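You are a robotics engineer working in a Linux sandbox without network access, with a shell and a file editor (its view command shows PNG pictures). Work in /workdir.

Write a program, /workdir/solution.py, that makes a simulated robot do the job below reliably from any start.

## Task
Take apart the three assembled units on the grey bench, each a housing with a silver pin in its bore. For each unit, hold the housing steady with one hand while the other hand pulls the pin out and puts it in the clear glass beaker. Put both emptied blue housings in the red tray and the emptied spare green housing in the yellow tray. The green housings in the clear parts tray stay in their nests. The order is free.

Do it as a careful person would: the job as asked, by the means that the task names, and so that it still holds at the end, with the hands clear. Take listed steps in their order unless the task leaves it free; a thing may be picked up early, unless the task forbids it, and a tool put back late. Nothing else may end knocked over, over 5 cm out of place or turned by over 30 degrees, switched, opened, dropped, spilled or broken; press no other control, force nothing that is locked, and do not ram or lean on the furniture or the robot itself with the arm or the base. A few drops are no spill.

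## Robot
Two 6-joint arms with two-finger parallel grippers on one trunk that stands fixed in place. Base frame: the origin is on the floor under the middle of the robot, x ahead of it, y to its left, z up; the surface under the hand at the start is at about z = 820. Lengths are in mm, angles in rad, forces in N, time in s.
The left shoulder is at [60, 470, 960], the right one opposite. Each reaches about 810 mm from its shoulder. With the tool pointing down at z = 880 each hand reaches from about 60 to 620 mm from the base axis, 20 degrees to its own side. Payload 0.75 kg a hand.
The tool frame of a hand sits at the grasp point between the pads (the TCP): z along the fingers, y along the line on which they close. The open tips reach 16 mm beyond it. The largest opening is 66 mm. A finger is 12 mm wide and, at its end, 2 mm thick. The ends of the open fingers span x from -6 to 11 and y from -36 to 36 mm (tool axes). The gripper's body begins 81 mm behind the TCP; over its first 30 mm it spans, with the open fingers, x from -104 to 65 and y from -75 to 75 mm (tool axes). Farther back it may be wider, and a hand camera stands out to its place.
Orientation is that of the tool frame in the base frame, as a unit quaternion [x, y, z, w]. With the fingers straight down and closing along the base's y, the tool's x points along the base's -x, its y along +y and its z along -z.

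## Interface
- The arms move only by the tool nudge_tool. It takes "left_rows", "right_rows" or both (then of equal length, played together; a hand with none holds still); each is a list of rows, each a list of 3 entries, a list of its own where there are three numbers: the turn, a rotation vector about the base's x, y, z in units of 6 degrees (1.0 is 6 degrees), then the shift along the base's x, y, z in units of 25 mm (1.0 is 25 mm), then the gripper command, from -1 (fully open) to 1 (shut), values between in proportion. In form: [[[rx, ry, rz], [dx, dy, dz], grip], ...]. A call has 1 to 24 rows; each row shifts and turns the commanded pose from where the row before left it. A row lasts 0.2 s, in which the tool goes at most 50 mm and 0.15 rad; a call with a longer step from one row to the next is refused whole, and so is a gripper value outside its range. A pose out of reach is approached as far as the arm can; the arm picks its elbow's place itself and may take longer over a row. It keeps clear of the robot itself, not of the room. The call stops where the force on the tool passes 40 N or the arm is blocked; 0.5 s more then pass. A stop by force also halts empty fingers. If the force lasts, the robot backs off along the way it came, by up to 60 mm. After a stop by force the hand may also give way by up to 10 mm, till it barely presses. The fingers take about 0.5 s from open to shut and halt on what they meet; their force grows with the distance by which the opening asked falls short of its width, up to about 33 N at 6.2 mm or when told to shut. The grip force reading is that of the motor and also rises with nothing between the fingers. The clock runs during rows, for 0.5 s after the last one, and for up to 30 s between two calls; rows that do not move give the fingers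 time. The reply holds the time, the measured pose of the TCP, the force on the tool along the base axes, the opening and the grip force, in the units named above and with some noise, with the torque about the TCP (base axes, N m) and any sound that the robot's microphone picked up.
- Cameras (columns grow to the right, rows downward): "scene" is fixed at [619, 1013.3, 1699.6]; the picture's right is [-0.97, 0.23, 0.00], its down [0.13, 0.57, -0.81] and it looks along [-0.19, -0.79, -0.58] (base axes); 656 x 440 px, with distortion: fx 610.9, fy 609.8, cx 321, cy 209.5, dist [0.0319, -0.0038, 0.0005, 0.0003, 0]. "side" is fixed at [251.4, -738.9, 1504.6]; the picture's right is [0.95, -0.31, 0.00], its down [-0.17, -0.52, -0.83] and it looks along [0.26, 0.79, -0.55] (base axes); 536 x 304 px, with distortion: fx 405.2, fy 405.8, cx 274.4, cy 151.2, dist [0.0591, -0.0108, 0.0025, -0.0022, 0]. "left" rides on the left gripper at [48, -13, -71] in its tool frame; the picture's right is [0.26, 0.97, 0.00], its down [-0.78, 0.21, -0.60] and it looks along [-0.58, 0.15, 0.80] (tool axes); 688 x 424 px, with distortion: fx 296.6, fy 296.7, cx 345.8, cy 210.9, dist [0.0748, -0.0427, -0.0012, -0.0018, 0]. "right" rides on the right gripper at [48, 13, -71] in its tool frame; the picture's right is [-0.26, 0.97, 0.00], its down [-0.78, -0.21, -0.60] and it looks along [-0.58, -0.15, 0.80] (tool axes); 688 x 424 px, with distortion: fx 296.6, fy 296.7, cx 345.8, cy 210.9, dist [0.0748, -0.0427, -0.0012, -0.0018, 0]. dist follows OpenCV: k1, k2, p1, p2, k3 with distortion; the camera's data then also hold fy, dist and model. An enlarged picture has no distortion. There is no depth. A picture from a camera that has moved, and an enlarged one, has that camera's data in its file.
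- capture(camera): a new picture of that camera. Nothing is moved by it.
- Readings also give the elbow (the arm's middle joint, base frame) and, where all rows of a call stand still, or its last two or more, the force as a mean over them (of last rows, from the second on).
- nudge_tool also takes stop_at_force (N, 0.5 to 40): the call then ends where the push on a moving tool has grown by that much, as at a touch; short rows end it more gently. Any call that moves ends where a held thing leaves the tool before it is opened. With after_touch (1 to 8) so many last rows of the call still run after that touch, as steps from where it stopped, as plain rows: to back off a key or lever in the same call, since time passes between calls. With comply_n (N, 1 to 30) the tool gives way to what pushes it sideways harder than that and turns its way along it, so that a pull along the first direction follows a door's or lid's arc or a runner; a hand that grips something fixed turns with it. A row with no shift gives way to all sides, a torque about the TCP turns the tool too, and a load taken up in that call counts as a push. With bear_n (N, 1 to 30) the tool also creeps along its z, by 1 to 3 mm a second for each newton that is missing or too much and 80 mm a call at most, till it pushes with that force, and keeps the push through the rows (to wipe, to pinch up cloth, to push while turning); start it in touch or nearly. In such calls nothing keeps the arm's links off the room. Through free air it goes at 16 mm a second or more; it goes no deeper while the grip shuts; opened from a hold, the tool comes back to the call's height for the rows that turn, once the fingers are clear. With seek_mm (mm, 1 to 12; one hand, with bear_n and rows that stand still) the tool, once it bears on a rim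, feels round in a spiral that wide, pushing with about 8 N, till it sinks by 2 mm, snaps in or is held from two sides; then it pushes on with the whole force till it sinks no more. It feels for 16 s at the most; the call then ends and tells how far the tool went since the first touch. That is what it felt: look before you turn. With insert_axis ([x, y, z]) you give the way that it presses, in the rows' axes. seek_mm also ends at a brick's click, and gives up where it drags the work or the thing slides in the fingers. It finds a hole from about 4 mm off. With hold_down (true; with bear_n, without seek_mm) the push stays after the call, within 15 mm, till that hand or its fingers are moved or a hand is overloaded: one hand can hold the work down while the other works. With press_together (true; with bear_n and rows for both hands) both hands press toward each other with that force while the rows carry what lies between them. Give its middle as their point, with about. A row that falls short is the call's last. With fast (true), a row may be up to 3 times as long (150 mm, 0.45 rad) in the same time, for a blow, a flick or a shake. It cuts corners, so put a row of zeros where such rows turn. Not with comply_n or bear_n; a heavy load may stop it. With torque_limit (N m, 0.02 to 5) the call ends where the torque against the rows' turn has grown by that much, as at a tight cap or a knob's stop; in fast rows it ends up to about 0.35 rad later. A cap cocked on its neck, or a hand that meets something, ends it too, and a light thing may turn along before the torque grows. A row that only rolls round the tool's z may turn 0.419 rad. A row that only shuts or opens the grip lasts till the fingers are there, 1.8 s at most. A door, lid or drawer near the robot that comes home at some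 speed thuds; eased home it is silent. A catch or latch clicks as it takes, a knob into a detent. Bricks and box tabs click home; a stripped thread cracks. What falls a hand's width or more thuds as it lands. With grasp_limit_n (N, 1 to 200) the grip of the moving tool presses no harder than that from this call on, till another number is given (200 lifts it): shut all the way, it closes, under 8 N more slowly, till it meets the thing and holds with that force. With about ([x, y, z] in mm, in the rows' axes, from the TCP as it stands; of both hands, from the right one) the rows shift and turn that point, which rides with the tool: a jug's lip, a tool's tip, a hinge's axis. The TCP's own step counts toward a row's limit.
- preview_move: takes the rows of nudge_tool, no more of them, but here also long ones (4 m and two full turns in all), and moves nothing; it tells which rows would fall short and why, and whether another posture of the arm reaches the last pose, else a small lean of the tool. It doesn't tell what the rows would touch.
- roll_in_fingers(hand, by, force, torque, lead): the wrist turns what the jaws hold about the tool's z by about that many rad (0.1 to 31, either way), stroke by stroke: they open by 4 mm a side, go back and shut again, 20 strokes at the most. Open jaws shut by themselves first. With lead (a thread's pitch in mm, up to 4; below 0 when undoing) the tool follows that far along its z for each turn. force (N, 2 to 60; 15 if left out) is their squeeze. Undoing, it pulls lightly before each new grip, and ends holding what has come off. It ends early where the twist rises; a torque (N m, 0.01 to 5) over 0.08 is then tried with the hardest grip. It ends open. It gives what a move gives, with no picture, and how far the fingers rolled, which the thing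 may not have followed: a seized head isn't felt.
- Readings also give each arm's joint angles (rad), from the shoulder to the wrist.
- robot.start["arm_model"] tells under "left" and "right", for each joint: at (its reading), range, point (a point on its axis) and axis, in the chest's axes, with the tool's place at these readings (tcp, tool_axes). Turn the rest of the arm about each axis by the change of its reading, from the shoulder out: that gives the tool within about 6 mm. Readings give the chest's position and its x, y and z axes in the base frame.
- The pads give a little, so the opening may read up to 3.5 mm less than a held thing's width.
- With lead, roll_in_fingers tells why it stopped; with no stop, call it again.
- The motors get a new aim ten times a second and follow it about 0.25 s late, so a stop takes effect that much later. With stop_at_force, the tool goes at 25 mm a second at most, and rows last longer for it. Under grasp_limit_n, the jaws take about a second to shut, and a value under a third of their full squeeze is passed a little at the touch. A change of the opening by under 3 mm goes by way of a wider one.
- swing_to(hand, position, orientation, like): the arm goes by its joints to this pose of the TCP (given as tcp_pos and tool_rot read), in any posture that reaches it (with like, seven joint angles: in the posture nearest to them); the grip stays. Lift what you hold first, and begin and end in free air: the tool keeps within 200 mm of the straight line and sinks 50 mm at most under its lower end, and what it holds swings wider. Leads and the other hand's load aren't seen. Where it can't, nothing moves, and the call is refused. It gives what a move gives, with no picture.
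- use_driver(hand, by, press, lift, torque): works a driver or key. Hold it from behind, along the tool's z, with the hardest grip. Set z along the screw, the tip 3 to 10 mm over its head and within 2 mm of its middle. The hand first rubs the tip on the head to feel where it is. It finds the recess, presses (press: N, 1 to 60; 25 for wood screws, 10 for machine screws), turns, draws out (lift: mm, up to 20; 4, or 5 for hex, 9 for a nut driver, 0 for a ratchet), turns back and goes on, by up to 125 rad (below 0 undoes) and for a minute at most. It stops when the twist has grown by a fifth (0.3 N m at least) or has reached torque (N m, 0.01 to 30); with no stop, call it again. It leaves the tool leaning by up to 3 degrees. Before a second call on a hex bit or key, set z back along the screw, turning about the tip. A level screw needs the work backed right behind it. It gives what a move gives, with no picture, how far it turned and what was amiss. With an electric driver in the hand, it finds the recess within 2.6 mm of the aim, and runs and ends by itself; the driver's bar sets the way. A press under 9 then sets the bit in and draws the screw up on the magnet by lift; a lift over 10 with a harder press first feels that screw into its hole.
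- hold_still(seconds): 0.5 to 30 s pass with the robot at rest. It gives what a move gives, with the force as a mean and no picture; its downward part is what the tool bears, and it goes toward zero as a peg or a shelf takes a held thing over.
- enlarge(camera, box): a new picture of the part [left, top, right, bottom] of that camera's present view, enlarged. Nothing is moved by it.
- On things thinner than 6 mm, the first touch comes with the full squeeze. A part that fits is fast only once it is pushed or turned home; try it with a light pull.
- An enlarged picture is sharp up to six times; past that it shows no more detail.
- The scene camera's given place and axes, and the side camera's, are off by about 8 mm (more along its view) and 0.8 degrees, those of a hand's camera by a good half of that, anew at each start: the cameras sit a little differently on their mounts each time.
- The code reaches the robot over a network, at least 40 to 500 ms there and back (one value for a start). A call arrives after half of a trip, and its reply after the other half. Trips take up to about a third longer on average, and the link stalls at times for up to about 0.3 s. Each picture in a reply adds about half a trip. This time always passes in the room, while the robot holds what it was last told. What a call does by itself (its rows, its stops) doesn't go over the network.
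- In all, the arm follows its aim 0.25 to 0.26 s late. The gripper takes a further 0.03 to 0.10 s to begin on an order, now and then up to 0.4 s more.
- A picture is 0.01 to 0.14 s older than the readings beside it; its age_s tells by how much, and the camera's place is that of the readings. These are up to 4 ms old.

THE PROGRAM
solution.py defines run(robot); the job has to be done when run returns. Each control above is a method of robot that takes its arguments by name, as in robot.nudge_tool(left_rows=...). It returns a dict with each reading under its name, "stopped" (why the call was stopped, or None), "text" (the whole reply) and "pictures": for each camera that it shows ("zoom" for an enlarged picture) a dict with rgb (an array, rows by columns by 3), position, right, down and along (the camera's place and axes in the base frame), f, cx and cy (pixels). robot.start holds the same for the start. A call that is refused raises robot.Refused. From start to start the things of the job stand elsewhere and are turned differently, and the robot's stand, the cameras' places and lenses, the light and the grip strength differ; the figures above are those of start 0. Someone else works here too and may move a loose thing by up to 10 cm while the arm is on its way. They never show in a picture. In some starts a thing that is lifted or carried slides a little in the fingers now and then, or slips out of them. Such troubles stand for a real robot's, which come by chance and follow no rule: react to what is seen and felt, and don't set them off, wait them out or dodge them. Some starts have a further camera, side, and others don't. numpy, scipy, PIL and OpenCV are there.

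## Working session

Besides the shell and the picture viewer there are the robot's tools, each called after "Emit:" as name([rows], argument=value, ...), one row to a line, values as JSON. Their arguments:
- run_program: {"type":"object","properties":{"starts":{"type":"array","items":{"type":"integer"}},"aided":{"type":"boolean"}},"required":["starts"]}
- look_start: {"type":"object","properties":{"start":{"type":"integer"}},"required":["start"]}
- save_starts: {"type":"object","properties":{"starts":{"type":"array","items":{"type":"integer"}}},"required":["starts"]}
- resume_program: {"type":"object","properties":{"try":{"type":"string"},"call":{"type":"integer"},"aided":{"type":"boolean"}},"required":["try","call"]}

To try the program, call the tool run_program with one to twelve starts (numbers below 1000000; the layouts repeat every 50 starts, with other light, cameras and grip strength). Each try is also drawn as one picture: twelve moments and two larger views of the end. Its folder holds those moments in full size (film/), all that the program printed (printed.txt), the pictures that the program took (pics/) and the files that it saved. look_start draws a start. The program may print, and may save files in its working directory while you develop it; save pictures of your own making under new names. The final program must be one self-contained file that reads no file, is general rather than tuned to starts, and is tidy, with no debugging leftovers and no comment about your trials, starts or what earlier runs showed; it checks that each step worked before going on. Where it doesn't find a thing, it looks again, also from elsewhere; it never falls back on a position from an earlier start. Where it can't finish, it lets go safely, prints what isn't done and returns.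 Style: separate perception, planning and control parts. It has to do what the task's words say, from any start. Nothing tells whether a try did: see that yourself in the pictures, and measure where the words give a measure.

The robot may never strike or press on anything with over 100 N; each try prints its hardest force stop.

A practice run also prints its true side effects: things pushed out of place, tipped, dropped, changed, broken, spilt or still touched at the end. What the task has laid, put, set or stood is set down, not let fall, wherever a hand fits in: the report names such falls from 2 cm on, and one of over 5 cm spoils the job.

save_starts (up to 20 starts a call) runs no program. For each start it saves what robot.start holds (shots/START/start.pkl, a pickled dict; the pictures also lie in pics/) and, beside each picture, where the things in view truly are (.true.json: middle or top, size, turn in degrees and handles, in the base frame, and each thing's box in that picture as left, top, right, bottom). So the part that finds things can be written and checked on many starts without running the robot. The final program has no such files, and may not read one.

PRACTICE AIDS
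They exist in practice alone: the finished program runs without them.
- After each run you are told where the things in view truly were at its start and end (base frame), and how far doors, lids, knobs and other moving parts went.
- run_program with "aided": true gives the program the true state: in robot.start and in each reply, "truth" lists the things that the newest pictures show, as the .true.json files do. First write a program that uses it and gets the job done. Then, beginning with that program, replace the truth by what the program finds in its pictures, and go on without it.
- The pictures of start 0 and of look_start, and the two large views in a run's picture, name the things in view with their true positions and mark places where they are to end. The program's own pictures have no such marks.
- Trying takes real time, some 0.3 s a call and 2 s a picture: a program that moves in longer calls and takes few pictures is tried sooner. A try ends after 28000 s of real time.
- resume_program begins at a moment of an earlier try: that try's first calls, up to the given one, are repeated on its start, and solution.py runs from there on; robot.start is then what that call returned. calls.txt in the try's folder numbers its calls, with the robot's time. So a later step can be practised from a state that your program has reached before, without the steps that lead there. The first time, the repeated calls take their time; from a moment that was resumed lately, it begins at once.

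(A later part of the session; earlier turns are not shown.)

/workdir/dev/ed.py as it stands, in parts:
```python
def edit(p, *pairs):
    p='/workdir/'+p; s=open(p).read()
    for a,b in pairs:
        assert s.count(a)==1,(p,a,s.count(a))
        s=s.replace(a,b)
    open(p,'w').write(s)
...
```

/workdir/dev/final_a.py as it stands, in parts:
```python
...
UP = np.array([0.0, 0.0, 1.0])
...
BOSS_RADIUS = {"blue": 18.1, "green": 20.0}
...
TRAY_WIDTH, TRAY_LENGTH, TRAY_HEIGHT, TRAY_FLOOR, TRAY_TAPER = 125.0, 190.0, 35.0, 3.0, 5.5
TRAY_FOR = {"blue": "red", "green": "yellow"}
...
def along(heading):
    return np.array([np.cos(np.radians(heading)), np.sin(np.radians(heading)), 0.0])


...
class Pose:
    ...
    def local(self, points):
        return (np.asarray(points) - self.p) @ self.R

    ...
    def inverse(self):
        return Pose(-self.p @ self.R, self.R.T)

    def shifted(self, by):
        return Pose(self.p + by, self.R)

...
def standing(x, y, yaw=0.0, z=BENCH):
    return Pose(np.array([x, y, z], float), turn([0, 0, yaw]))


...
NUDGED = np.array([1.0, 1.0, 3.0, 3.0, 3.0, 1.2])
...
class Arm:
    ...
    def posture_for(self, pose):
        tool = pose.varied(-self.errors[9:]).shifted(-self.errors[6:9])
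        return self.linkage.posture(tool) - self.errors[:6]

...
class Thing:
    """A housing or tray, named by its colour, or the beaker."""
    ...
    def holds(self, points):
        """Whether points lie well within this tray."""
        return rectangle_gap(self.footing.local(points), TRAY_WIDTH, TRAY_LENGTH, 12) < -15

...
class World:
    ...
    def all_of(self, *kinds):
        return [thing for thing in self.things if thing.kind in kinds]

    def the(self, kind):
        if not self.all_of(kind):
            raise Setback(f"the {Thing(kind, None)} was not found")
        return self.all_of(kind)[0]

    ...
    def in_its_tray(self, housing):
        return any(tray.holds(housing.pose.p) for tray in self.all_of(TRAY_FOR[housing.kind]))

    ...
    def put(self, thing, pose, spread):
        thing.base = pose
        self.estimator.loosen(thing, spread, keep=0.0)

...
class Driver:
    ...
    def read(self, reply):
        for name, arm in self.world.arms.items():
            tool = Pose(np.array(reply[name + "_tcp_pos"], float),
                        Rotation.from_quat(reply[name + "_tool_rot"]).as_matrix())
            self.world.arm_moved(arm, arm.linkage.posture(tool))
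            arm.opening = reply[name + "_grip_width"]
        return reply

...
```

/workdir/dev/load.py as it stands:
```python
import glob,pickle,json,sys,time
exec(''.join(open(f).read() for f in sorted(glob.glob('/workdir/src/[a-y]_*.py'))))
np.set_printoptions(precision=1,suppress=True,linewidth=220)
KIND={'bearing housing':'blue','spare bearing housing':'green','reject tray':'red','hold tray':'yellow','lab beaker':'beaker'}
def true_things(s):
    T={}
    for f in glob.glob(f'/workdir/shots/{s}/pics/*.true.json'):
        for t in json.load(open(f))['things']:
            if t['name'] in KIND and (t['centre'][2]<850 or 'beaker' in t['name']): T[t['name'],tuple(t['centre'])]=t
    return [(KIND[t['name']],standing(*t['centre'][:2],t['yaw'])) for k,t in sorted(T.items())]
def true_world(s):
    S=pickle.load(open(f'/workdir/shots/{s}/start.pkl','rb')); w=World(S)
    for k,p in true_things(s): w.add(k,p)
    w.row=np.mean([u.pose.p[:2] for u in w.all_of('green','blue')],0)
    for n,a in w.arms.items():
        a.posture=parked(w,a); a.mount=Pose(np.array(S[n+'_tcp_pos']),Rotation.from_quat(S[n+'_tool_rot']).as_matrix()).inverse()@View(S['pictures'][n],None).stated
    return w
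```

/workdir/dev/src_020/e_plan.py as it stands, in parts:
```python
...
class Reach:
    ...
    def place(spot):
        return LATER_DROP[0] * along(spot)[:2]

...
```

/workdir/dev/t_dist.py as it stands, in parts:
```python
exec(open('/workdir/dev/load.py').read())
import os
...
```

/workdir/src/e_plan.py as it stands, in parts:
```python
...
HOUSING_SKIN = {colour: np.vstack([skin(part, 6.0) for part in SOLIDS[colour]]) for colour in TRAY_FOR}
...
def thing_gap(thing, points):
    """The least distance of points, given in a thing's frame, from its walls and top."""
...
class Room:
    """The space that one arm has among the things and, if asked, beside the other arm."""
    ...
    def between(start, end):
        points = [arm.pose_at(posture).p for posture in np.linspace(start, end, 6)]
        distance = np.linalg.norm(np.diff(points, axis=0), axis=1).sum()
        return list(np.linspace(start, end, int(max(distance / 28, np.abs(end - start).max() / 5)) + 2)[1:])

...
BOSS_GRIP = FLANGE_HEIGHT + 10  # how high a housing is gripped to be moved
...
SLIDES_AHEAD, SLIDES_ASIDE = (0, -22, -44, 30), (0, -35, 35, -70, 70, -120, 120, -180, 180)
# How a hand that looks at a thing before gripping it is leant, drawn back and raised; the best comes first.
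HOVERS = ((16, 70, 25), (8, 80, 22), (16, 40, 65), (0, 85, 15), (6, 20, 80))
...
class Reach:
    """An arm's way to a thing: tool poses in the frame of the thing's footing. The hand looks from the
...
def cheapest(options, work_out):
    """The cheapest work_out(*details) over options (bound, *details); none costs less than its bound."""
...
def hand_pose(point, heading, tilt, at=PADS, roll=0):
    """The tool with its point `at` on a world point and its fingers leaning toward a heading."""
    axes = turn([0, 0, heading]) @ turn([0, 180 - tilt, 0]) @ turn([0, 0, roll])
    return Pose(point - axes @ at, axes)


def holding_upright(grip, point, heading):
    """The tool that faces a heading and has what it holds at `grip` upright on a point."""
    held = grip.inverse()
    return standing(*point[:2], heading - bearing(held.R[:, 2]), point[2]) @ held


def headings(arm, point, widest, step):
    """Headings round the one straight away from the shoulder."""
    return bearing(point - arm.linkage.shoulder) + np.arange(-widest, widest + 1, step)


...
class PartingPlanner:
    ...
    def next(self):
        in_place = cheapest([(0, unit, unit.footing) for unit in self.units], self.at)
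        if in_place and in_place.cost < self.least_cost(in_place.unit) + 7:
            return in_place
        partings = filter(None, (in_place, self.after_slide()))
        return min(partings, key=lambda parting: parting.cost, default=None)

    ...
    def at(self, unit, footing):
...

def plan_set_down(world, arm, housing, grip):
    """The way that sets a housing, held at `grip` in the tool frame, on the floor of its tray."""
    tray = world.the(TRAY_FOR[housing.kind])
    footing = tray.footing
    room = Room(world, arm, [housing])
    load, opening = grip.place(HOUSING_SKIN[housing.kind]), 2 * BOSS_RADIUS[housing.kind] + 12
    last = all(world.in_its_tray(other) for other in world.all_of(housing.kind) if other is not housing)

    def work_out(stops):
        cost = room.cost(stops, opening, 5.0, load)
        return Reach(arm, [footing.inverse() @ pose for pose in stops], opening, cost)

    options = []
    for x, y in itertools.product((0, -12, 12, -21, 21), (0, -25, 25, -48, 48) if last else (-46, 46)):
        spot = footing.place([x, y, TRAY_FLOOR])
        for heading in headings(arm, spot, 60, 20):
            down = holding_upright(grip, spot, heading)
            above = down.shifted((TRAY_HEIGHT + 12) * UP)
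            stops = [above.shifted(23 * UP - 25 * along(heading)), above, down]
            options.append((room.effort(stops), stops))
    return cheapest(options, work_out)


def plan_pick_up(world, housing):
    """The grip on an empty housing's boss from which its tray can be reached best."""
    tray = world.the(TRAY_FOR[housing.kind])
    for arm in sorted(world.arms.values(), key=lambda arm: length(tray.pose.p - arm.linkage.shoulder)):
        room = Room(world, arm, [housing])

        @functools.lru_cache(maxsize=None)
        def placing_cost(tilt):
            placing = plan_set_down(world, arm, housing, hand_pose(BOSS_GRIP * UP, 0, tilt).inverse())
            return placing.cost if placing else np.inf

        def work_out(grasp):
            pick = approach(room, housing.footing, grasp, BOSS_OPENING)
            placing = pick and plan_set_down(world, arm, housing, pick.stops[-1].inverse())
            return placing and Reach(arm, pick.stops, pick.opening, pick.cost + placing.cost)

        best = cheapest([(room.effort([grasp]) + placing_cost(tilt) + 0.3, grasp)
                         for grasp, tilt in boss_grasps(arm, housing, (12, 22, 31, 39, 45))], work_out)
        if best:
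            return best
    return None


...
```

```bash
cd /workdir; python - <<'E'
import sys; sys.path.insert(0,'dev'); from ed import *
between('src/e_plan.py','def plan_set_down','def plan_pick_up','''def plan_set_down(world, arm, housing, grip):
    """The way that sets a housing, held at `grip` in the tool frame, in its tray, with room for the next."""
    footing = world.the(TRAY_FOR[housing.kind]).footing
    room = Room(world, arm, [housing])
    load, opening = grip.place(HOUSING_SKIN[housing.kind]), 2 * BOSS_RADIUS[housing.kind] + 12
    last = all(world.in_its_tray(other) for other in world.all_of(housing.kind) if other is not housing)

    def work_out(stops, least, extra):
        cost = room.cost(stops, opening, least, load) + extra
        return Reach(arm, [footing.inverse() @ pose for pose in stops], opening, cost)

    options = []
    for x, y in itertools.product((0, -12, 12, -21, 21), (0, -24, 24, -36, 36, -47, 47)):
        spot, crowding = footing.place([x, y, TRAY_FLOOR]), 0 if last else (47 - abs(y)) / 2
        for heading in headings(arm, spot, 60, 15):
            down = holding_upright(grip, spot, heading)
            above = down.shifted((TRAY_HEIGHT + 12) * UP)
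            stops = [above.shifted(23 * UP - 25 * along(heading)), above]
            effort = room.effort(stops + [down])
            for least, height, extra in SET_DOWN_FITS:
                options.append((effort + crowding + extra, stops + [down.shifted(height * UP)], least,
                                crowding + extra))
    return cheapest(options, work_out)


''')
edit('src/e_plan.py',
 ("""# How a hand that looks""","""# The gap to keep in a tray, the height at which a housing is let go, and what that choice costs.
SET_DOWN_FITS = ((5.0, 0.0, 0.0), (2.5, 0.0, 4.0), (2.5, 10.0, 18.0))
# How a hand that looks"""),
 ("""            placing = plan_set_down(world, arm, housing, hand_pose(BOSS_GRIP * UP, 0, tilt).inverse())
            return placing.cost if placing else np.inf
""","""            placings = [plan_set_down(world, arm, housing, hand_pose(BOSS_GRIP * UP, heading, tilt).inverse())
                        for heading in (0, 90)]
            return min((placing.cost for placing in placings if placing), default=np.inf)
"""))
E
cat > dev/t_rand.py <<'E'
exec(open('/workdir/dev/load.py').read())
base=true_things
def layout(seed):
    if seed<50: return base(seed)
    g=np.random.default_rng(seed); row=np.array([g.choice([360,410,410,460]),g.choice([-70,-20,30])],float)
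    T=[(k,standing(row[0],row[1]+dy,-90)) for k,dy in(('blue',-130),('blue',0),('green',130))]
    for k,lo,hi,xm in(('red',(115,-220),(290,-95),700),('yellow',(110,140),(275,232),718),('beaker',(80,-40),(305,110),676)):
        for _ in range(2000):
            p=standing(*(row+g.uniform(lo,hi)),g.uniform(-180,180)); t=Thing(k,p); pts=p.place(np.vstack(t.parts))
            if p.p[0]<xm and all(thing_gap(Thing(k2,q),q.local(pts))>(18 if k2 in TRAY_FOR else 8) and not (k2 in('red','yellow') and Thing(k2,q).holds(p.p)) for k2,q in T): T.append((k,p)); break
        else: return layout(seed+100000)
    return T
def world(seed):
    global true_things
    true_things=lambda s: layout(seed)
    return true_world(0)
if sys.argv[2]=='set':
  n=0; t0=time.time()
  for s in eval(sys.argv[1]):
    w=world(s); out=[]; bad=False
    for u in np.random.default_rng(s).permutation(w.all_of('blue','green')):
        u.with_pin=False; pk=plan_pick_up(w,u); tf=w.the(TRAY_FOR[u.kind]).footing
        if not pk: out.append(f'{u.kind} NONE {tf.p[:2]} {tf.yaw:.0f}'); bad=True; w.things.remove(u); continue
        g=pk.stops[-1].inverse(); sd=plan_set_down(w,pk.arm,u,g); at=sd.stops[-1]@g; w.put(u,tf@at.shifted((3-at.p[2])*UP),NUDGED)
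        e=min(pk.arm.posture_for(tf@p)[2] for p in sd.stops); bad|=at.p[2]>4 or e<25
        out.append(f'{u.kind[0]} {at.p.round().astype(int).tolist()} e{e:.0f} c{sd.cost:.0f}')
    n+=1
    if bad or s<50: print(s,' | '.join(out),flush=True)
  print(n,'layouts',round((time.time()-t0)/n),'s each')
E
(OMP_NUM_THREADS=1 timeout 550 python dev/t_rand.py "[35,30,4,25]+list(range(100,122))" set > dev/p0.txt 2>&1 &); OMP_NUM_THREADS=1 timeout 550 python dev/t_rand.py "range(122,150)" set > dev/p1.txt 2>&1; sleep 20; cat dev/p0.txt dev/p1.txt
```

```text
35 g [0, -24, 3] e50 c0 | b [0, -36, 3] e39 c7 | b [12, 24, 3] e31 c8
30 b [0, -47, 3] e50 c1 | b [-12, 24, 3] e37 c1 | g [0, -24, 3] e31 c4
4 b [12, 47, 3] e37 c2 | b [-12, -24, 3] e35 c1 | g [0, 0, 3] e43 c0
25 b [0, 47, 3] e57 c0 | g [-12, 24, 3] e40 c0 | b [0, -24, 3] e44 c0
124 g [0, 0, 3] e40 c0 | b [21, -47, 13] e34 c21 | blue NONE [689.7 -72.6] -116
136 b [0, -47, 3] e66 c0 | b [12, 24, 3] e42 c0 | g [12, 36, 3] e19 c15
```

```bash
cd /workdir; ls; ls dev | head -80; wc -l src/*; cat src/z_dev.py; cat dev/mk.sh
```

```text
dev
lay.py
pics
runs
shots
solution.py
src
start0
cat.py
cu.pkl
det.py
drops.py
e1.py
e2.py
e3.py
e4.py
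e5.py
e6.py
ed.py
err.py
err0.py
err2.py
err_1.pkl
f0.png
f1.png
final_a.py
fing.py
fr.py
gmodel.py
inn_017_start1.pkl
inn_017_start2.pkl
jo.py
kin.py
lead.pkl
lead.py
lead2.py
lead3.pkl
lead3.py
lead4.py
lead5.py
lead6.py
lib0.py
load.py
m.png
m1.png
m2.png
m3.png
mk.sh
mkcu.py
mos.py
moves.py
old_head.py
old_perc.py
ov.py
p0.txt
p1.txt
pinf.py
pinpath.py
reobs.py
rep.py
s_blue0.png
s_blue1.png
s_green0.png
s_green1.png
shape.py
show.py
show2.py
src_020
src_022
src_024
srv0.py
srv1.py
t0.png
t1.png
t2.png
t3.png
t4.png
t5.png
t_35.py
t_bk.py
t_blk.py
t_cu.py
t_depth.py
t_dist.py
t_fetch.py
t_fol.py
t_inn.py
t_inn2.py
   248 src/a_head.py
   295 src/b_perc.py
   269 src/c_glass.py
   440 src/d_world.py
   600 src/e_plan.py
   192 src/f_drive.py
   402 src/g_task.py
   117 src/z_dev.py
  2563 total


# ---------------- development only ----------------
import pickle, time, traceback
np.set_printoptions(precision=1, suppress=True, linewidth=220)
KIND = {'bearing housing': 'blue', 'spare bearing housing': 'green', 'reject tray': 'red', 'hold tray': 'yellow', 'lab beaker': 'beaker'}
LOG = []
LINES = []
def say(*a):
    LINES.append(f'[{len(LOG)}] ' + ' '.join(str(x) for x in a))
    if VERBOSE: print(LINES[-1], flush=True)
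VERBOSE = False
NOSIDE = None
class Tap:
    def __init__(s, robot):
        NOSIDE = globals()['NOSIDE']
        if NOSIDE is None: NOSIDE = int(robot.start['left_tcp_pos'][0] * 10) % 2
        s.r = robot; s.start = dict(robot.start, pictures={k: p for k, p in robot.start['pictures'].items() if not (NOSIDE and k == 'side')}); s.Refused = robot.Refused
    def __getattr__(s, name):
        def call(**kw):
            try: r = getattr(s.r, name)(**kw)
            except s.Refused as e:
                LOG.append((name, kw, str(e))); say('REFUSED', e); raise
            e = dict(r); e['pictures'] = {k: dict(p, rgb=cv2.imencode('.png', np.asarray(p['rgb'], np.uint8))[1]) for k, p in r.get('pictures', {}).items()} if name in ('capture', 'enlarge') else {}
            LOG.append((name, kw, e))
            if r.get('stopped'): say('STOP', r['stopped'])
            elif any(w in r.get('text', '') for w in ('sound', 'thud', 'click', 'heard')): say('SOUND', [l for l in r['text'].split('\n') if any(w in l for w in ('sound', 'thud', 'click', 'heard'))])
            return r
        return call
def truth_now():
    for name, kw, e in LOG[::-1]:
        if isinstance(e, dict) and e.get('truth'): return e['truth']
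    return []
def vs_truth(thing):
    c = [t for t in truth_now() if KIND.get(t['name']) == thing.kind]
    if not c: return ''
    t = min(c, key=lambda t: length(np.array(t['centre'][:2]) - thing.pose.p[:2]))
    d = thing.pose.p[:2] - t['centre'][:2] - (thing.kind == 'beaker') * 2 * along(t['yaw'])[:2]
    return f"d{d} y{wrap(thing.pose.yaw - t['yaw'], 180):.0f}" if thing.kind != 'beaker' else f'd{d}'
def wrapm(cls, name, after=None, before=None):
    f = getattr(cls, name)
    def g(*a, **k):
        if before: before(*a, **k)
        r = f(*a, **k)
        if after: after(r, *a, **k)
        return r
    setattr(cls, name, g)
def camname(view): return getattr(view.camera, 'name', 'fixed')
SNAP = {}
def snap(w, v, *a):
    SNAP[v.index] = dict(things=[(t.kind, t.base.p, t.base.R, t.errors.copy(), t.with_pin, t.carried, w.estimator.slots[t]) for t in w.things], row=w.row, pins=[[(p.colour, p.lie.copy(), p.located) for p in L] for L in (w.dropped, w.strays)],
        loads={n: (a.load.colour, a.load.grip.p, a.load.grip.R, w.things.index(a.load.housing) if a.load.housing else None) for n, a in w.arms.items() if a.load},
        arms={n: (a.errors.copy(), a.mount.p, a.mount.R, a.posture.copy(), a.opening) for n, a in w.arms.items()},
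        cams={n: c.errors.copy() for n, c in w.cameras.items()}, cov=w.estimator.covariance.astype(np.float64).copy())
wrapm(View, '__init__', after=lambda r, v, *a, **k: setattr(v, 'index', len(LOG)))
wrapm(World, 'observe', before=snap, after=lambda r, w, v: say('  see', camname(v), f'#{v.index}', ' | '.join(f'{t.kind}{"" if t.measured_in is v else "?"} {t.pose.p} {vs_truth(t)}' for t in w.things if t.seen_in is v)))
wrapm(World, 'find_beaker', after=lambda r, w, v: say('  beaker', [(t.pose.p, vs_truth(t)) for t in w.all_of('beaker')]))
wrapm(World, 'put', before=lambda w, t, p, s: say('  put', t.kind, t.pose.p, '->', p.p, round(p.yaw)))
_fit_mount = fit_mount
def fit_mount(views, nominal):
    m, share = _fit_mount(views, nominal); say('  mount', nominal.change_to(m), round(share, 2)); return m, share
def _setback(s, msg):
    Exception.__init__(s, msg); say('SETBACK', msg)
Setback.__init__ = _setback
for _n in [n for n, f in vars(Job).items() if callable(f) and not n.startswith('_') and n not in ('travel', 'park', 'reach_for', 'confirm', 'arrive', 'watch', 'check_load', 'shut_on', 'next_step', 'let_go', 'look_round', 'clear_hands', 'plan_drop', 'look_into_beaker', 'close_ups', 'open_steps', 'release', 'lift', 'undone', 'work', 'search_round', 'look_closer')]:
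    wrapm(Job, _n, before=lambda j, *a, _n=_n, **k: say(_n.upper(), *[getattr(x, 'name', None) or getattr(x, 'kind', None) or getattr(getattr(x, 'arm', None), 'name', '') for x in a], f'cpu {time.process_time():.0f}'))
wrapm(Driver, 'set_opening', after=lambda r, d, arm, o, **k: say('  opening', arm.name, o, '->', r))
GO = [0]
wrapm(Driver, 'go', before=lambda *a, **k: GO.__setitem__(0, len(LOG)), after=lambda r, d, arm, pose, within=None, *a, **k: within and within < 4 and say('  go', arm.name, f'x{len(LOG) - GO[0]} {r:.1f}', arm.pose.place(TIPS) - pose.place(TIPS)))
def true_pins():
    T = truth_now(); B = [t for t in T if t['name'] == 'lab beaker']
    return [((np.subtract(t['centre'], B[0]['centre'][:2] + [820]) - 2 * along(B[0]['yaw'])).round().astype(int).tolist(), t['tilt']) for t in T if 'pin' in t['name']] if B else None
wrapm(World, 'follow_dropped', after=lambda r, w, v: w.dropped and say('  pins', [(p.colour[0], p.lie[:3].round().astype(int).tolist(), int(np.degrees(np.arccos(min(1, abs(p.lie[5])))))) for p in w.dropped], len(v), [round(e, 2) for e in EV[-5:]], EV.clear() or '', 'true', [p for p in true_pins() or [] if length(p[0][:2]) < 40]))
wrapm(Driver, 'touch_down', before=lambda d, arm, depth: say('  touch from', arm.pose.place(TIPS)), after=lambda r, d, arm, depth: say('  touch to', arm.pose.place(TIPS), 'F', LOG[-2][2][arm.name + '_wrist_force'], LOG[-1][2][arm.name + '_wrist_force']))
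EV = []
_best_lie = best_lie
def best_lie(*a):
    r = _best_lie(*a); EV.append(float(r[1])); return r
wrapm(World, 'fit_stray', after=lambda r, w, pin, views, middle, *a: say('  stray', middle, round(r[0], 2), r[1][:3], (r[1][3:] * 10), [(t['centre'], t['tilt'], t['yaw']) for t in truth_now() if 'pin' in t['name'] and length(r[1][:3] - t['centre']) < 60] if r[0] > .3 else '', camname(views[0])))
wrapm(Driver, 'lower', after=lambda r, d, arm, pose: say('  lower', round(r, 1), 'foot', round((arm.pose @ arm.load.grip).p[2] - BENCH)))
def last_pins():
    out = {}
    for name, kw, e in LOG[::-1]:
        T = isinstance(e, dict) and e.get('truth') or []; B = [t for t in T if t['name'] == 'lab beaker']
        for kind, count in (('aluminium pin', 2), ('short aluminium pin', 1)):
            P = [t for t in T if t['name'] == kind]
            if B and len(P) == count and kind not in out: out[kind] = [f"r{length(np.subtract(t['centre'], B[0]['centre'])[:2]):.0f} z{t['centre'][2] - 820:.0f} t{t['tilt']}" for t in P]
    return sum(out.values(), [])
SAB = dict(pin=3, housing=0); FUSE = 2
_send = Driver.send
RNG = np.random.default_rng(int(time.time() * 1000) % 100000)
def send(d, arm, aims, restarts=2):
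    load = arm.load
    kind = load and ('housing' if load.housing else 'pin')
    if load and SAB[kind] > 0:
        if not hasattr(load, 'fuse'): load.fuse = RNG.integers(0, FUSE if kind == 'pin' else 5) if load.colour + kind != getattr(d, 'last_sab', '') else -1; d.last_sab = ''
        load.fuse -= 1
        if load.fuse == -1 and len(aims) > 0:
            SAB[kind] -= 1; d.last_sab = load.colour + kind
            cut = int(RNG.integers(len(aims) // 2, len(aims))) + 1
            _send(d, arm, aims[:cut]); say('SABOTAGE', kind, (arm.pose @ load.grip).p)
            d.robot.nudge_tool(**{arm.name + '_rows': [[[0, 0, 0], [0, 0, 0], 1 - 2 * (load.width + 6) / 66]]})
            aims = [d.aim[arm]] * 3
    return _send(d, arm, aims, restarts)
Driver.send = send
TILES = False
wrapm(Job, 'finish', after=lambda r, j: TILES and [j.close_ups(m, SEARCH_REACH + 30) for m in SEARCH_PLACES])
_run = run
def run(robot):
    try: _run(Tap(robot))
    except Exception: say('CRASH', traceback.format_exc()); print('CRASH')
    finally:
        if not VERBOSE:
            print('PINS', last_pins(), 'side' in Tap(robot).start['pictures'])
            print([l[:80] for l in LINES if 'SOUND' in l or ('STOP' in l and 'left the tool' not in l) or 'SABO' in l])
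            start = Tap(robot).start
            pickle.dump((start, LOG, SNAP), open('log.pkl', 'wb')); open('trace.txt', 'w').write('\n'.join(LINES) + '\n')
#!/bin/bash
# mk.sh [final]
cd /workdir
if [ "$1" = final ]; then cat src/[a-y]_*.py > solution.py; else cat src/[a-z]_*.py > solution.py; fi
python -m py_compile solution.py && rm -rf __pycache__ && wc -l solution.py
```

```bash
cd /workdir; cat src/g_task.py
```

```text
# ======================================================================================
# Control: the steps of the job
# ======================================================================================

# The left hand's fingertips, heading and tilt for looking round; the right hand mirrors them.
LOOKOUTS = (((330, 120, 1000), -20, 0), ((330, -20, 990), -65, 20), ((380, 260, 990), -85, 25))
LOOKOUT_SHIFTS = ((0, 0, 0), (45, 35, 15), (-30, -35, 30))  # each survey looks from elsewhere
SEARCH_PLACES = box((310, 470, 630), (-270, -90, 90, 270), [BENCH])
SEARCH_REACH, CLOSE_REACH = 95.0, 60.0  # how far round a place fixed cameras and hand cameras look for a pin
MOST_SLIDE = 18.0  # how far a load may have slid in the fingers
MOST_ATTEMPTS, MOST_STEPS = 8, 36


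@contextlib.contextmanager
def going_on():
    """Report a step that has failed, if only because a picture could not be evaluated, and go on."""
    try:
        yield
    except (Setback, ValueError, cv2.error) as setback:
        print("Setback:", setback)


class Job:
    def __init__(self, robot):
        self.world = World(robot.start)
        self.driver = Driver(robot, self.world)
        self.arms = list(self.world.arms.values())
        self.surveys = 0

    # ---- Getting about and looking ----

    def travel(self, arm, pose):
        if length(arm.pose.p - pose.p) > 12 or length(turn_between(arm.pose.R, pose.R)) > 4:
            self.driver.fly(arm, route(self.world, arm, arm.posture_for(pose)))

    def park(self, arm):
        self.driver.retreat(arm)
        if np.abs(arm.posture - parked(self.world, arm)).max() > 8:
            self.driver.fly(arm, route(self.world, arm, parked(self.world, arm)))

    def look_round(self, arm):
        self.park(self.world.other(arm))
        views, shift = [], LOOKOUT_SHIFTS[self.surveys % len(LOOKOUT_SHIFTS)]
        for tips, heading, tilt in LOOKOUTS:
            place = np.add(tips, shift) * [1, arm.side, 1]
            self.travel(arm, hand_pose(place, heading * arm.side, tilt, TIPS))
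            views.append(self.driver.picture(arm.name))
        self.park(arm)
        return views

    def survey(self):
        """Look at the bench with all cameras; the first survey also measures the hand cameras' mounts."""
        world = self.world
        own_views = {arm: self.look_round(arm) for arm in self.arms if not arm.load}
        views = [self.driver.look(name) for name in world.cameras]
        for arm, own in own_views.items():
            if not self.surveys:
                arm.mount, _ = fit_mount(own, arm.mount)
            present = arm.posture
            for view in own:
                world.arm_moved(arm, view.posture)
                world.observe(view)
            world.arm_moved(arm, present)
            views += own
        world.find_beaker(views)
        self.surveys += 1
        if world.row is None and world.all_of(*TRAY_FOR):
            world.row = np.mean([unit.pose.p[:2] for unit in world.all_of(*TRAY_FOR)], 0)

    def close_ups(self, point, reach):
        return [self.driver.close_up(name, point, reach) for name in self.world.cameras]

    def look_into_beaker(self):
        """Find how the pins lie in the beaker; False if it is not where it was."""
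        rims = [self.world.follow_beaker(view, beaker) for beaker in self.world.all_of("beaker")
                for view in self.close_ups(beaker.pose.p + 55 * UP, 85)]
        if any(rims):
            self.world.follow_dropped(list(filter(None, rims)))
        return any(rims)

    def take_stock(self):
        """Notice what has been moved, and search for what the fixed cameras do not show."""
        world = self.world
        if self.surveys:
            self.clear_hands()
            views = [self.driver.look(name) for name in world.cameras]
            needed = world.all_of(*TRAY_FOR.values()) + world.waiting()
            unchecked = [thing for thing in world.things if thing.seen_in is None and not thing.carried]
            if self.look_into_beaker() and all(thing.seen_in in views for thing in needed + unchecked):
                return
        for _ in LOOKOUT_SHIFTS:
            self.survey()
            if not world.missing() or self.surveys > len(LOOKOUT_SHIFTS):
                break
        self.look_into_beaker()

    def search_round(self, pin, places):
        """What the fixed cameras show of a pin round these places: (evidence, lie), the best first."""
        fits = []
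        for middle in places:
            views = self.close_ups(middle, SEARCH_REACH + 30)
            fits.append(self.world.fit_stray(pin, views, middle, SEARCH_REACH))
            if fits[-1][0] > SURE_PIN:
                break
        return sorted(fits, key=lambda fit: -fit[0])

    def look_closer(self, pin, place):
        """What the hands' cameras show of a pin near a place, one (evidence, lie) after another."""
        for arm in sorted(self.arms, key=lambda arm: length(place - arm.linkage.shoulder)):
            tool = hand_pose(place, bearing(place - arm.linkage.shoulder), 25)
            for pose in lookouts(self.world, arm, tool, place + 45 * UP)[:1]:
                self.travel(arm, pose)
                view = self.driver.look(arm.name)
                self.park(arm)
                yield self.world.fit_stray(pin, [view], place, CLOSE_REACH)

    def look_beside_beaker(self, pin):
        """A pin that does not show in the beaker is hidden behind the others, unless it lies outside."""
        (evidence, lie), = self.search_round(pin, [self.world.the("beaker").footing.p])
        pin.located = True
        if evidence > CLEAR_PIN:
            self.world.dropped.remove(pin)
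            self.world.strays.append(pin)
            self.world.locate(pin, lie)

    def search_for(self, pin):
        """Look for a fallen pin farther and farther round, then from close by at the likeliest places."""
        place = pin.footing.p
        farther = sorted(SEARCH_PLACES, key=lambda other: length(other - place))
        fits = self.search_round(pin, [place] + farther)
        likely = [np.r_[lie[:2], BENCH] for evidence, lie in fits[:2] if evidence > 1.5 * FAINT_PIN]
        closer = [self.look_closer(pin, spot) for spot in likely + [place]]
        for evidence, lie in itertools.chain(*closer, fits[:1]):
            if evidence > CLEAR_PIN:
                self.world.locate(pin, lie)
                return
        raise Setback("a fallen pin was not found")

    def watch(self, arm, thing, planned):
        """Look with a hand's camera; the thing must still be where the plan has it."""
        view = self.driver.look(arm.name)
        change = planned.change_to(thing.footing)
        if length(change[3:]) > 14 or length(change[:3]) > 8:
            raise Setback(f"the {thing} has been moved")
        return view

    def confirm(self, arm, thing, planned, poses, views_wanted=1):
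        """Look from one pose after another till enough views have measured a thing."""
        views = []
        for pose in poses:
            if views_wanted:
                self.travel(arm, pose)
                views.append(self.watch(arm, thing, planned))
                views_wanted -= (thing.seen_in if thing.sort == "tray" else thing.measured_in) is views[-1]
        if thing.seen_in not in views:
            raise Setback(f"the {arm.name} hand's camera does not show the {thing}")

    def arrive(self, arm, thing, planned, pose):
        """Travel to a pose before a thing, and make sure of the thing's place."""
        self.confirm(arm, thing, planned, [pose] + lookouts(self.world, arm, pose, planned.p + 10 * UP))
        self.travel(arm, pose)

    # ---- Gripping and letting go ----

    def reach_for(self, reach, thing, held=False):
        arm, planned = reach.arm, thing.footing
        hover, near, grasp = reach.stops
        self.driver.aim_opening(arm, reach.opening)
        self.arrive(arm, thing, planned, planned @ hover)
        self.driver.advance(arm, thing.footing @ near, within=3.0, step=12.0)
        if self.watch(arm, thing, planned) is not thing.seen_in and not held:
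            raise Setback(f"the {thing} is no longer before the {arm.name} hand")
        self.driver.advance(arm, thing.footing @ grasp, within=1.5)

    def shut_on(self, arm, width, what):
        """Grip with full force, but close no farther than that needs: a miss then flings nothing away."""
        before = arm.opening
        if self.driver.set_opening(arm, width - 8.5, shut=True) > width + 4:  # on the wider part below
            self.driver.set_opening(arm, before)
            self.driver.go(arm, arm.pose.shifted(3 * UP), within=1.5, step=3.0)
            self.driver.set_opening(arm, width - 8.5, shut=True)
        if not grips(arm, width):
            raise Setback(f"the {arm.name} hand missed the {what}")

    def let_go(self, arm):
        """Open a hand that carries nothing, and take it out the way it came."""
        if not arm.load and self.driver.shut[arm]:
            self.driver.set_opening(arm, min(FULL_OPENING, max(arm.opening + 20, PIN_OPENING)))
        self.driver.retreat(arm)

    def release(self, arm, opening):
        """Let go of the load, and see where it has come to rest."""
        self.world.unload(arm)
        self.driver.set_opening(arm, opening)
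        self.driver.retreat(arm)
        self.driver.look(arm.name)

    def clear_hands(self):
        for arm in sorted(self.arms, key=lambda arm: -arm.pose.p[2]):
            self.let_go(arm)
            self.park(arm)

    def put_aside(self, arm, load):
        """Stand a load on the bench, where either hand can take it up anew."""
        placing = plan_put_aside(self.world, arm, load)
        if not placing:
            raise Setback(f"the {arm.name} hand has no place for its load")
        above, down = placing.stops
        self.travel(arm, above)
        self.driver.advance(arm, down.shifted(MOST_SLIDE * UP), within=3.0)
        self.driver.lower(arm, down)
        self.release(arm, load.width + 12)

    # ---- Taking a unit apart ----

    def slide(self, parting):
        unit, arm = parting.unit, parting.slide.arm
        self.reach_for(parting.slide, unit)
        self.shut_on(arm, 2 * BOSS_RADIUS[unit.kind], "housing")
        grip = arm.pose.inverse() @ unit.footing
        try:
            self.driver.go(arm, parting.footing @ grip.inverse(), within=2.0, step=6.0)
        finally:
            slid = arm.pose @ grip
            self.world.put(unit, standing(*slid.p[:2], slid.yaw), NUDGED)
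            self.driver.trail[arm] = [unit.footing @ stop for stop in parting.slide.stops[:-1]]
        self.let_go(arm)
        self.driver.look(arm.name)

    def hold(self, reach, unit):
        self.reach_for(reach, unit)
        self.driver.touch_down(reach.arm, 4.5)
        self.world.estimator.loosen(unit, NUDGED)
        self.shut_on(reach.arm, FLANGE_WIDTH, "flange")
        twist = wrap(in_line_with(unit.footing, reach.arm.pose).yaw - unit.pose.yaw)
        unit.base = unit.base.turned(twist * UP, unit.base.p)

    def pull(self, reach, unit):
        arm = reach.arm
        self.reach_for(reach, unit, held=True)
        self.shut_on(arm, 2 * PIN_RADIUS, "pin")
        grasp, lifted, away = (unit.footing @ pose for pose in [reach.stops[-1]] + reach.exits)
        unit.with_pin, arm.load = False, Load(unit.kind, reach.stops[-1].inverse())
        try:
            self.driver.go(arm, arm.pose.shifted(lifted.p - grasp.p), within=5.0, step=5.0)
        except Setback:
            if arm.load:  # the pin is not clear of the bore, so it is left there
                unit.with_pin, arm.load = True, None
            raise
        self.driver.trail[arm] = [away]
        self.driver.retreat(arm)

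    def plan_drop(self, arm, load, beside_other=False):
        spots = drop_spots(self.world.dropped, load.blocked)
        return plan_drop(self.world, arm, load.colour, load.grip, spots, beside_other)

    def drop(self, arm, load, reach=None):
        reach, beaker = reach or self.plan_drop(arm, load), self.world.the("beaker")
        if not reach:
            raise Setback(f"the {arm.name} hand cannot reach the beaker")
        planned = beaker.footing
        looks = lookouts(self.world, arm, reach.stops[1], planned.p + BEAKER_HEIGHT * UP)
        self.confirm(arm, beaker, planned, looks, views_wanted=2)
        before, above, inside, down = (standing(*beaker.pose.p[:2]) @ stop for stop in reach.stops)
        self.travel(arm, before)
        self.driver.advance(arm, above, within=3.0, step=12.0)
        self.driver.advance(arm, above.varied(above.change_to(inside) / 3), within=3.0)
        if self.driver.lower(arm, inside) or self.driver.lower(arm, down):
            load.blocked += (bearing((reach.stops[-1] @ load.grip).p),)
            foot = (arm.pose @ load.grip).p[2] - BENCH
            if foot > (45, 62, 75, 85)[min(3, len(load.blocked) - 1)]:
                raise Setback("the pin meets another in the beaker")
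        self.release(arm, reach.opening)

    def take_apart(self, units):
        """Take one of these units apart, or first slide it to where both hands have room."""
        parting = PartingPlanner(self.world, units).next()
        if not parting:
            raise Setback("no unit can be reached with both hands")
        if parting.slide:
            self.slide(parting)
            return
        holder, puller = parting.hold.arm, parting.pull.arm
        self.hold(parting.hold, parting.unit)
        self.pull(parting.pull, parting.unit)
        dropping = self.plan_drop(puller, puller.load, beside_other=True)
        if dropping:
            self.drop(puller, puller.load, dropping)
        self.park(puller)
        self.let_go(holder)
        self.driver.look(holder.name)

    def fetch(self, pin):
        """Take up a fallen pin and put it in the beaker; if that fails, it is searched for anew."""
        world = self.world
        reach, planned, expected, pin.located = plan_fetch(world, pin), pin.footing, pin.lie, False
        if not reach:
            raise Setback("a fallen pin cannot be reached")
        arm, (hover, *onward) = reach.arm, (planned @ stop for stop in reach.stops)
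        self.driver.aim_opening(arm, reach.opening)
        self.travel(arm, hover)
        view = self.driver.look(arm.name)
        evidence, lie = world.fit_stray(pin, [view], planned.p, 12.0)
        if evidence < 2 * FAINT_PIN:
            raise Setback(f"the {arm.name} hand's camera does not show the fallen pin")
        world.locate(pin, lie)
        swing, shift = np.degrees(np.cross(expected[3:], lie[3:])), lie[:3] - expected[:3]
        if pin not in world.strays or lie[3:] @ expected[3:] < 0.96 or length(shift) > 18:
            raise Setback("the fallen pin does not lie as expected")
        near, grasp = (pose.turned(swing, expected[:3]).shifted(shift) for pose in onward)
        pin.located = False
        self.driver.advance(arm, near, within=3.0, step=12.0)
        self.driver.advance(arm, grasp, within=1.5)
        self.shut_on(arm, 2 * PIN_RADIUS, "pin")
        world.strays.remove(pin)
        foot = max(pin.pose(1), pin.pose(-1), key=lambda end: length(end.p - grasp.p))
        self.lift(arm, Load(pin.colour, grasp.inverse() @ foot))
        self.drop(arm, arm.load)

    # ---- Clearing a housing away ----

    def lift(self, arm, load):
        arm.load, self.driver.trail[arm] = load, [arm.pose.shifted(65 * UP)]
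        self.driver.retreat(arm)

    def clear_away(self, housing):
        pick = plan_pick_up(self.world, housing)
        if not pick:
            raise Setback(f"a {housing} cannot be taken to its tray")
        self.reach_for(pick, housing)
        self.shut_on(pick.arm, 2 * BOSS_RADIUS[housing.kind], "housing")
        housing.carried = True
        self.lift(pick.arm, Load(housing.kind, pick.stops[-1].inverse(), housing))
        self.set_down(pick.arm, pick.arm.load)

    def set_down(self, arm, load):
        tray = self.world.the(TRAY_FOR[load.colour])
        placing, planned = plan_set_down(self.world, arm, load.housing, load.grip), tray.footing
        if not placing:
            raise Setback(f"the {arm.name} hand cannot reach the {tray}")
        self.arrive(arm, tray, planned, planned @ placing.stops[0])
        _, above, down = (tray.footing @ stop for stop in placing.stops)
        self.driver.advance(arm, above, within=4.0, step=12.0)
        self.driver.advance(arm, down.shifted(MOST_SLIDE * UP), within=2.0)
        self.driver.lower(arm, down)
        self.release(arm, placing.opening)

    # ---- The whole job ----

    def open_steps(self):
        """The steps that can come next, each as (method, *arguments), the most pressing first."""
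        world = self.world
        for arm in self.arms:
            if arm.load:
                return [(step, arm, arm.load)
                        for step in (self.set_down if arm.load.housing else self.drop, self.put_aside)]
        units = tuple(housing for housing in world.waiting() if housing.with_pin)
        return ([(self.look_beside_beaker, pin) for pin in world.dropped if not pin.located]
                + [(self.fetch if pin.located else self.search_for, pin) for pin in world.strays]
                + [(self.clear_away, housing) for housing in world.waiting() if not housing.with_pin]
                + [(self.take_apart, units)] * bool(units))

    def work(self):
        """Go on till nothing is left to try. A step that keeps failing makes way for the others."""
        attempts = collections.Counter()
        for _ in range(MOST_STEPS):
            with going_on():
                self.take_stock()
                steps = [step for step in self.open_steps() if attempts[step] < MOST_ATTEMPTS]
                if not steps:
                    return
                method, *arguments = step = min(steps, key=lambda step: attempts[step] // 4)
                attempts[step] += 1
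                method(*arguments)

    def finish(self):
        """Leave the hands empty and clear, however far the job has got."""
        for arm in self.arms * 2:
            with going_on():
                self.clear_hands()
                if arm.load:
                    self.put_aside(arm, arm.load)
                    self.park(arm)

    def undone(self):
        """What is left of the job, in words."""
        world = self.world
        notes = [f"a {Thing(kind, None)} was not found" for kind in world.missing()]
        notes += [f"a {housing} " + ("still has its pin" if housing.with_pin else "is not in its tray")
                  for housing in world.waiting()]
        notes += [f"a {housing} was not seen in its tray" for housing in world.all_of(*TRAY_FOR)
                  if housing.seen_in is None and housing not in world.waiting()]
        notes += ["a pin fell and is not in the beaker" for _ in world.strays]
        return notes + [f"the {arm.name} hand still holds a part" for arm in self.arms if arm.load]


def run(robot):
    job = Job(robot)
    job.work()
    job.finish()
    for note in job.undone():
        print("Not done:", note)
```

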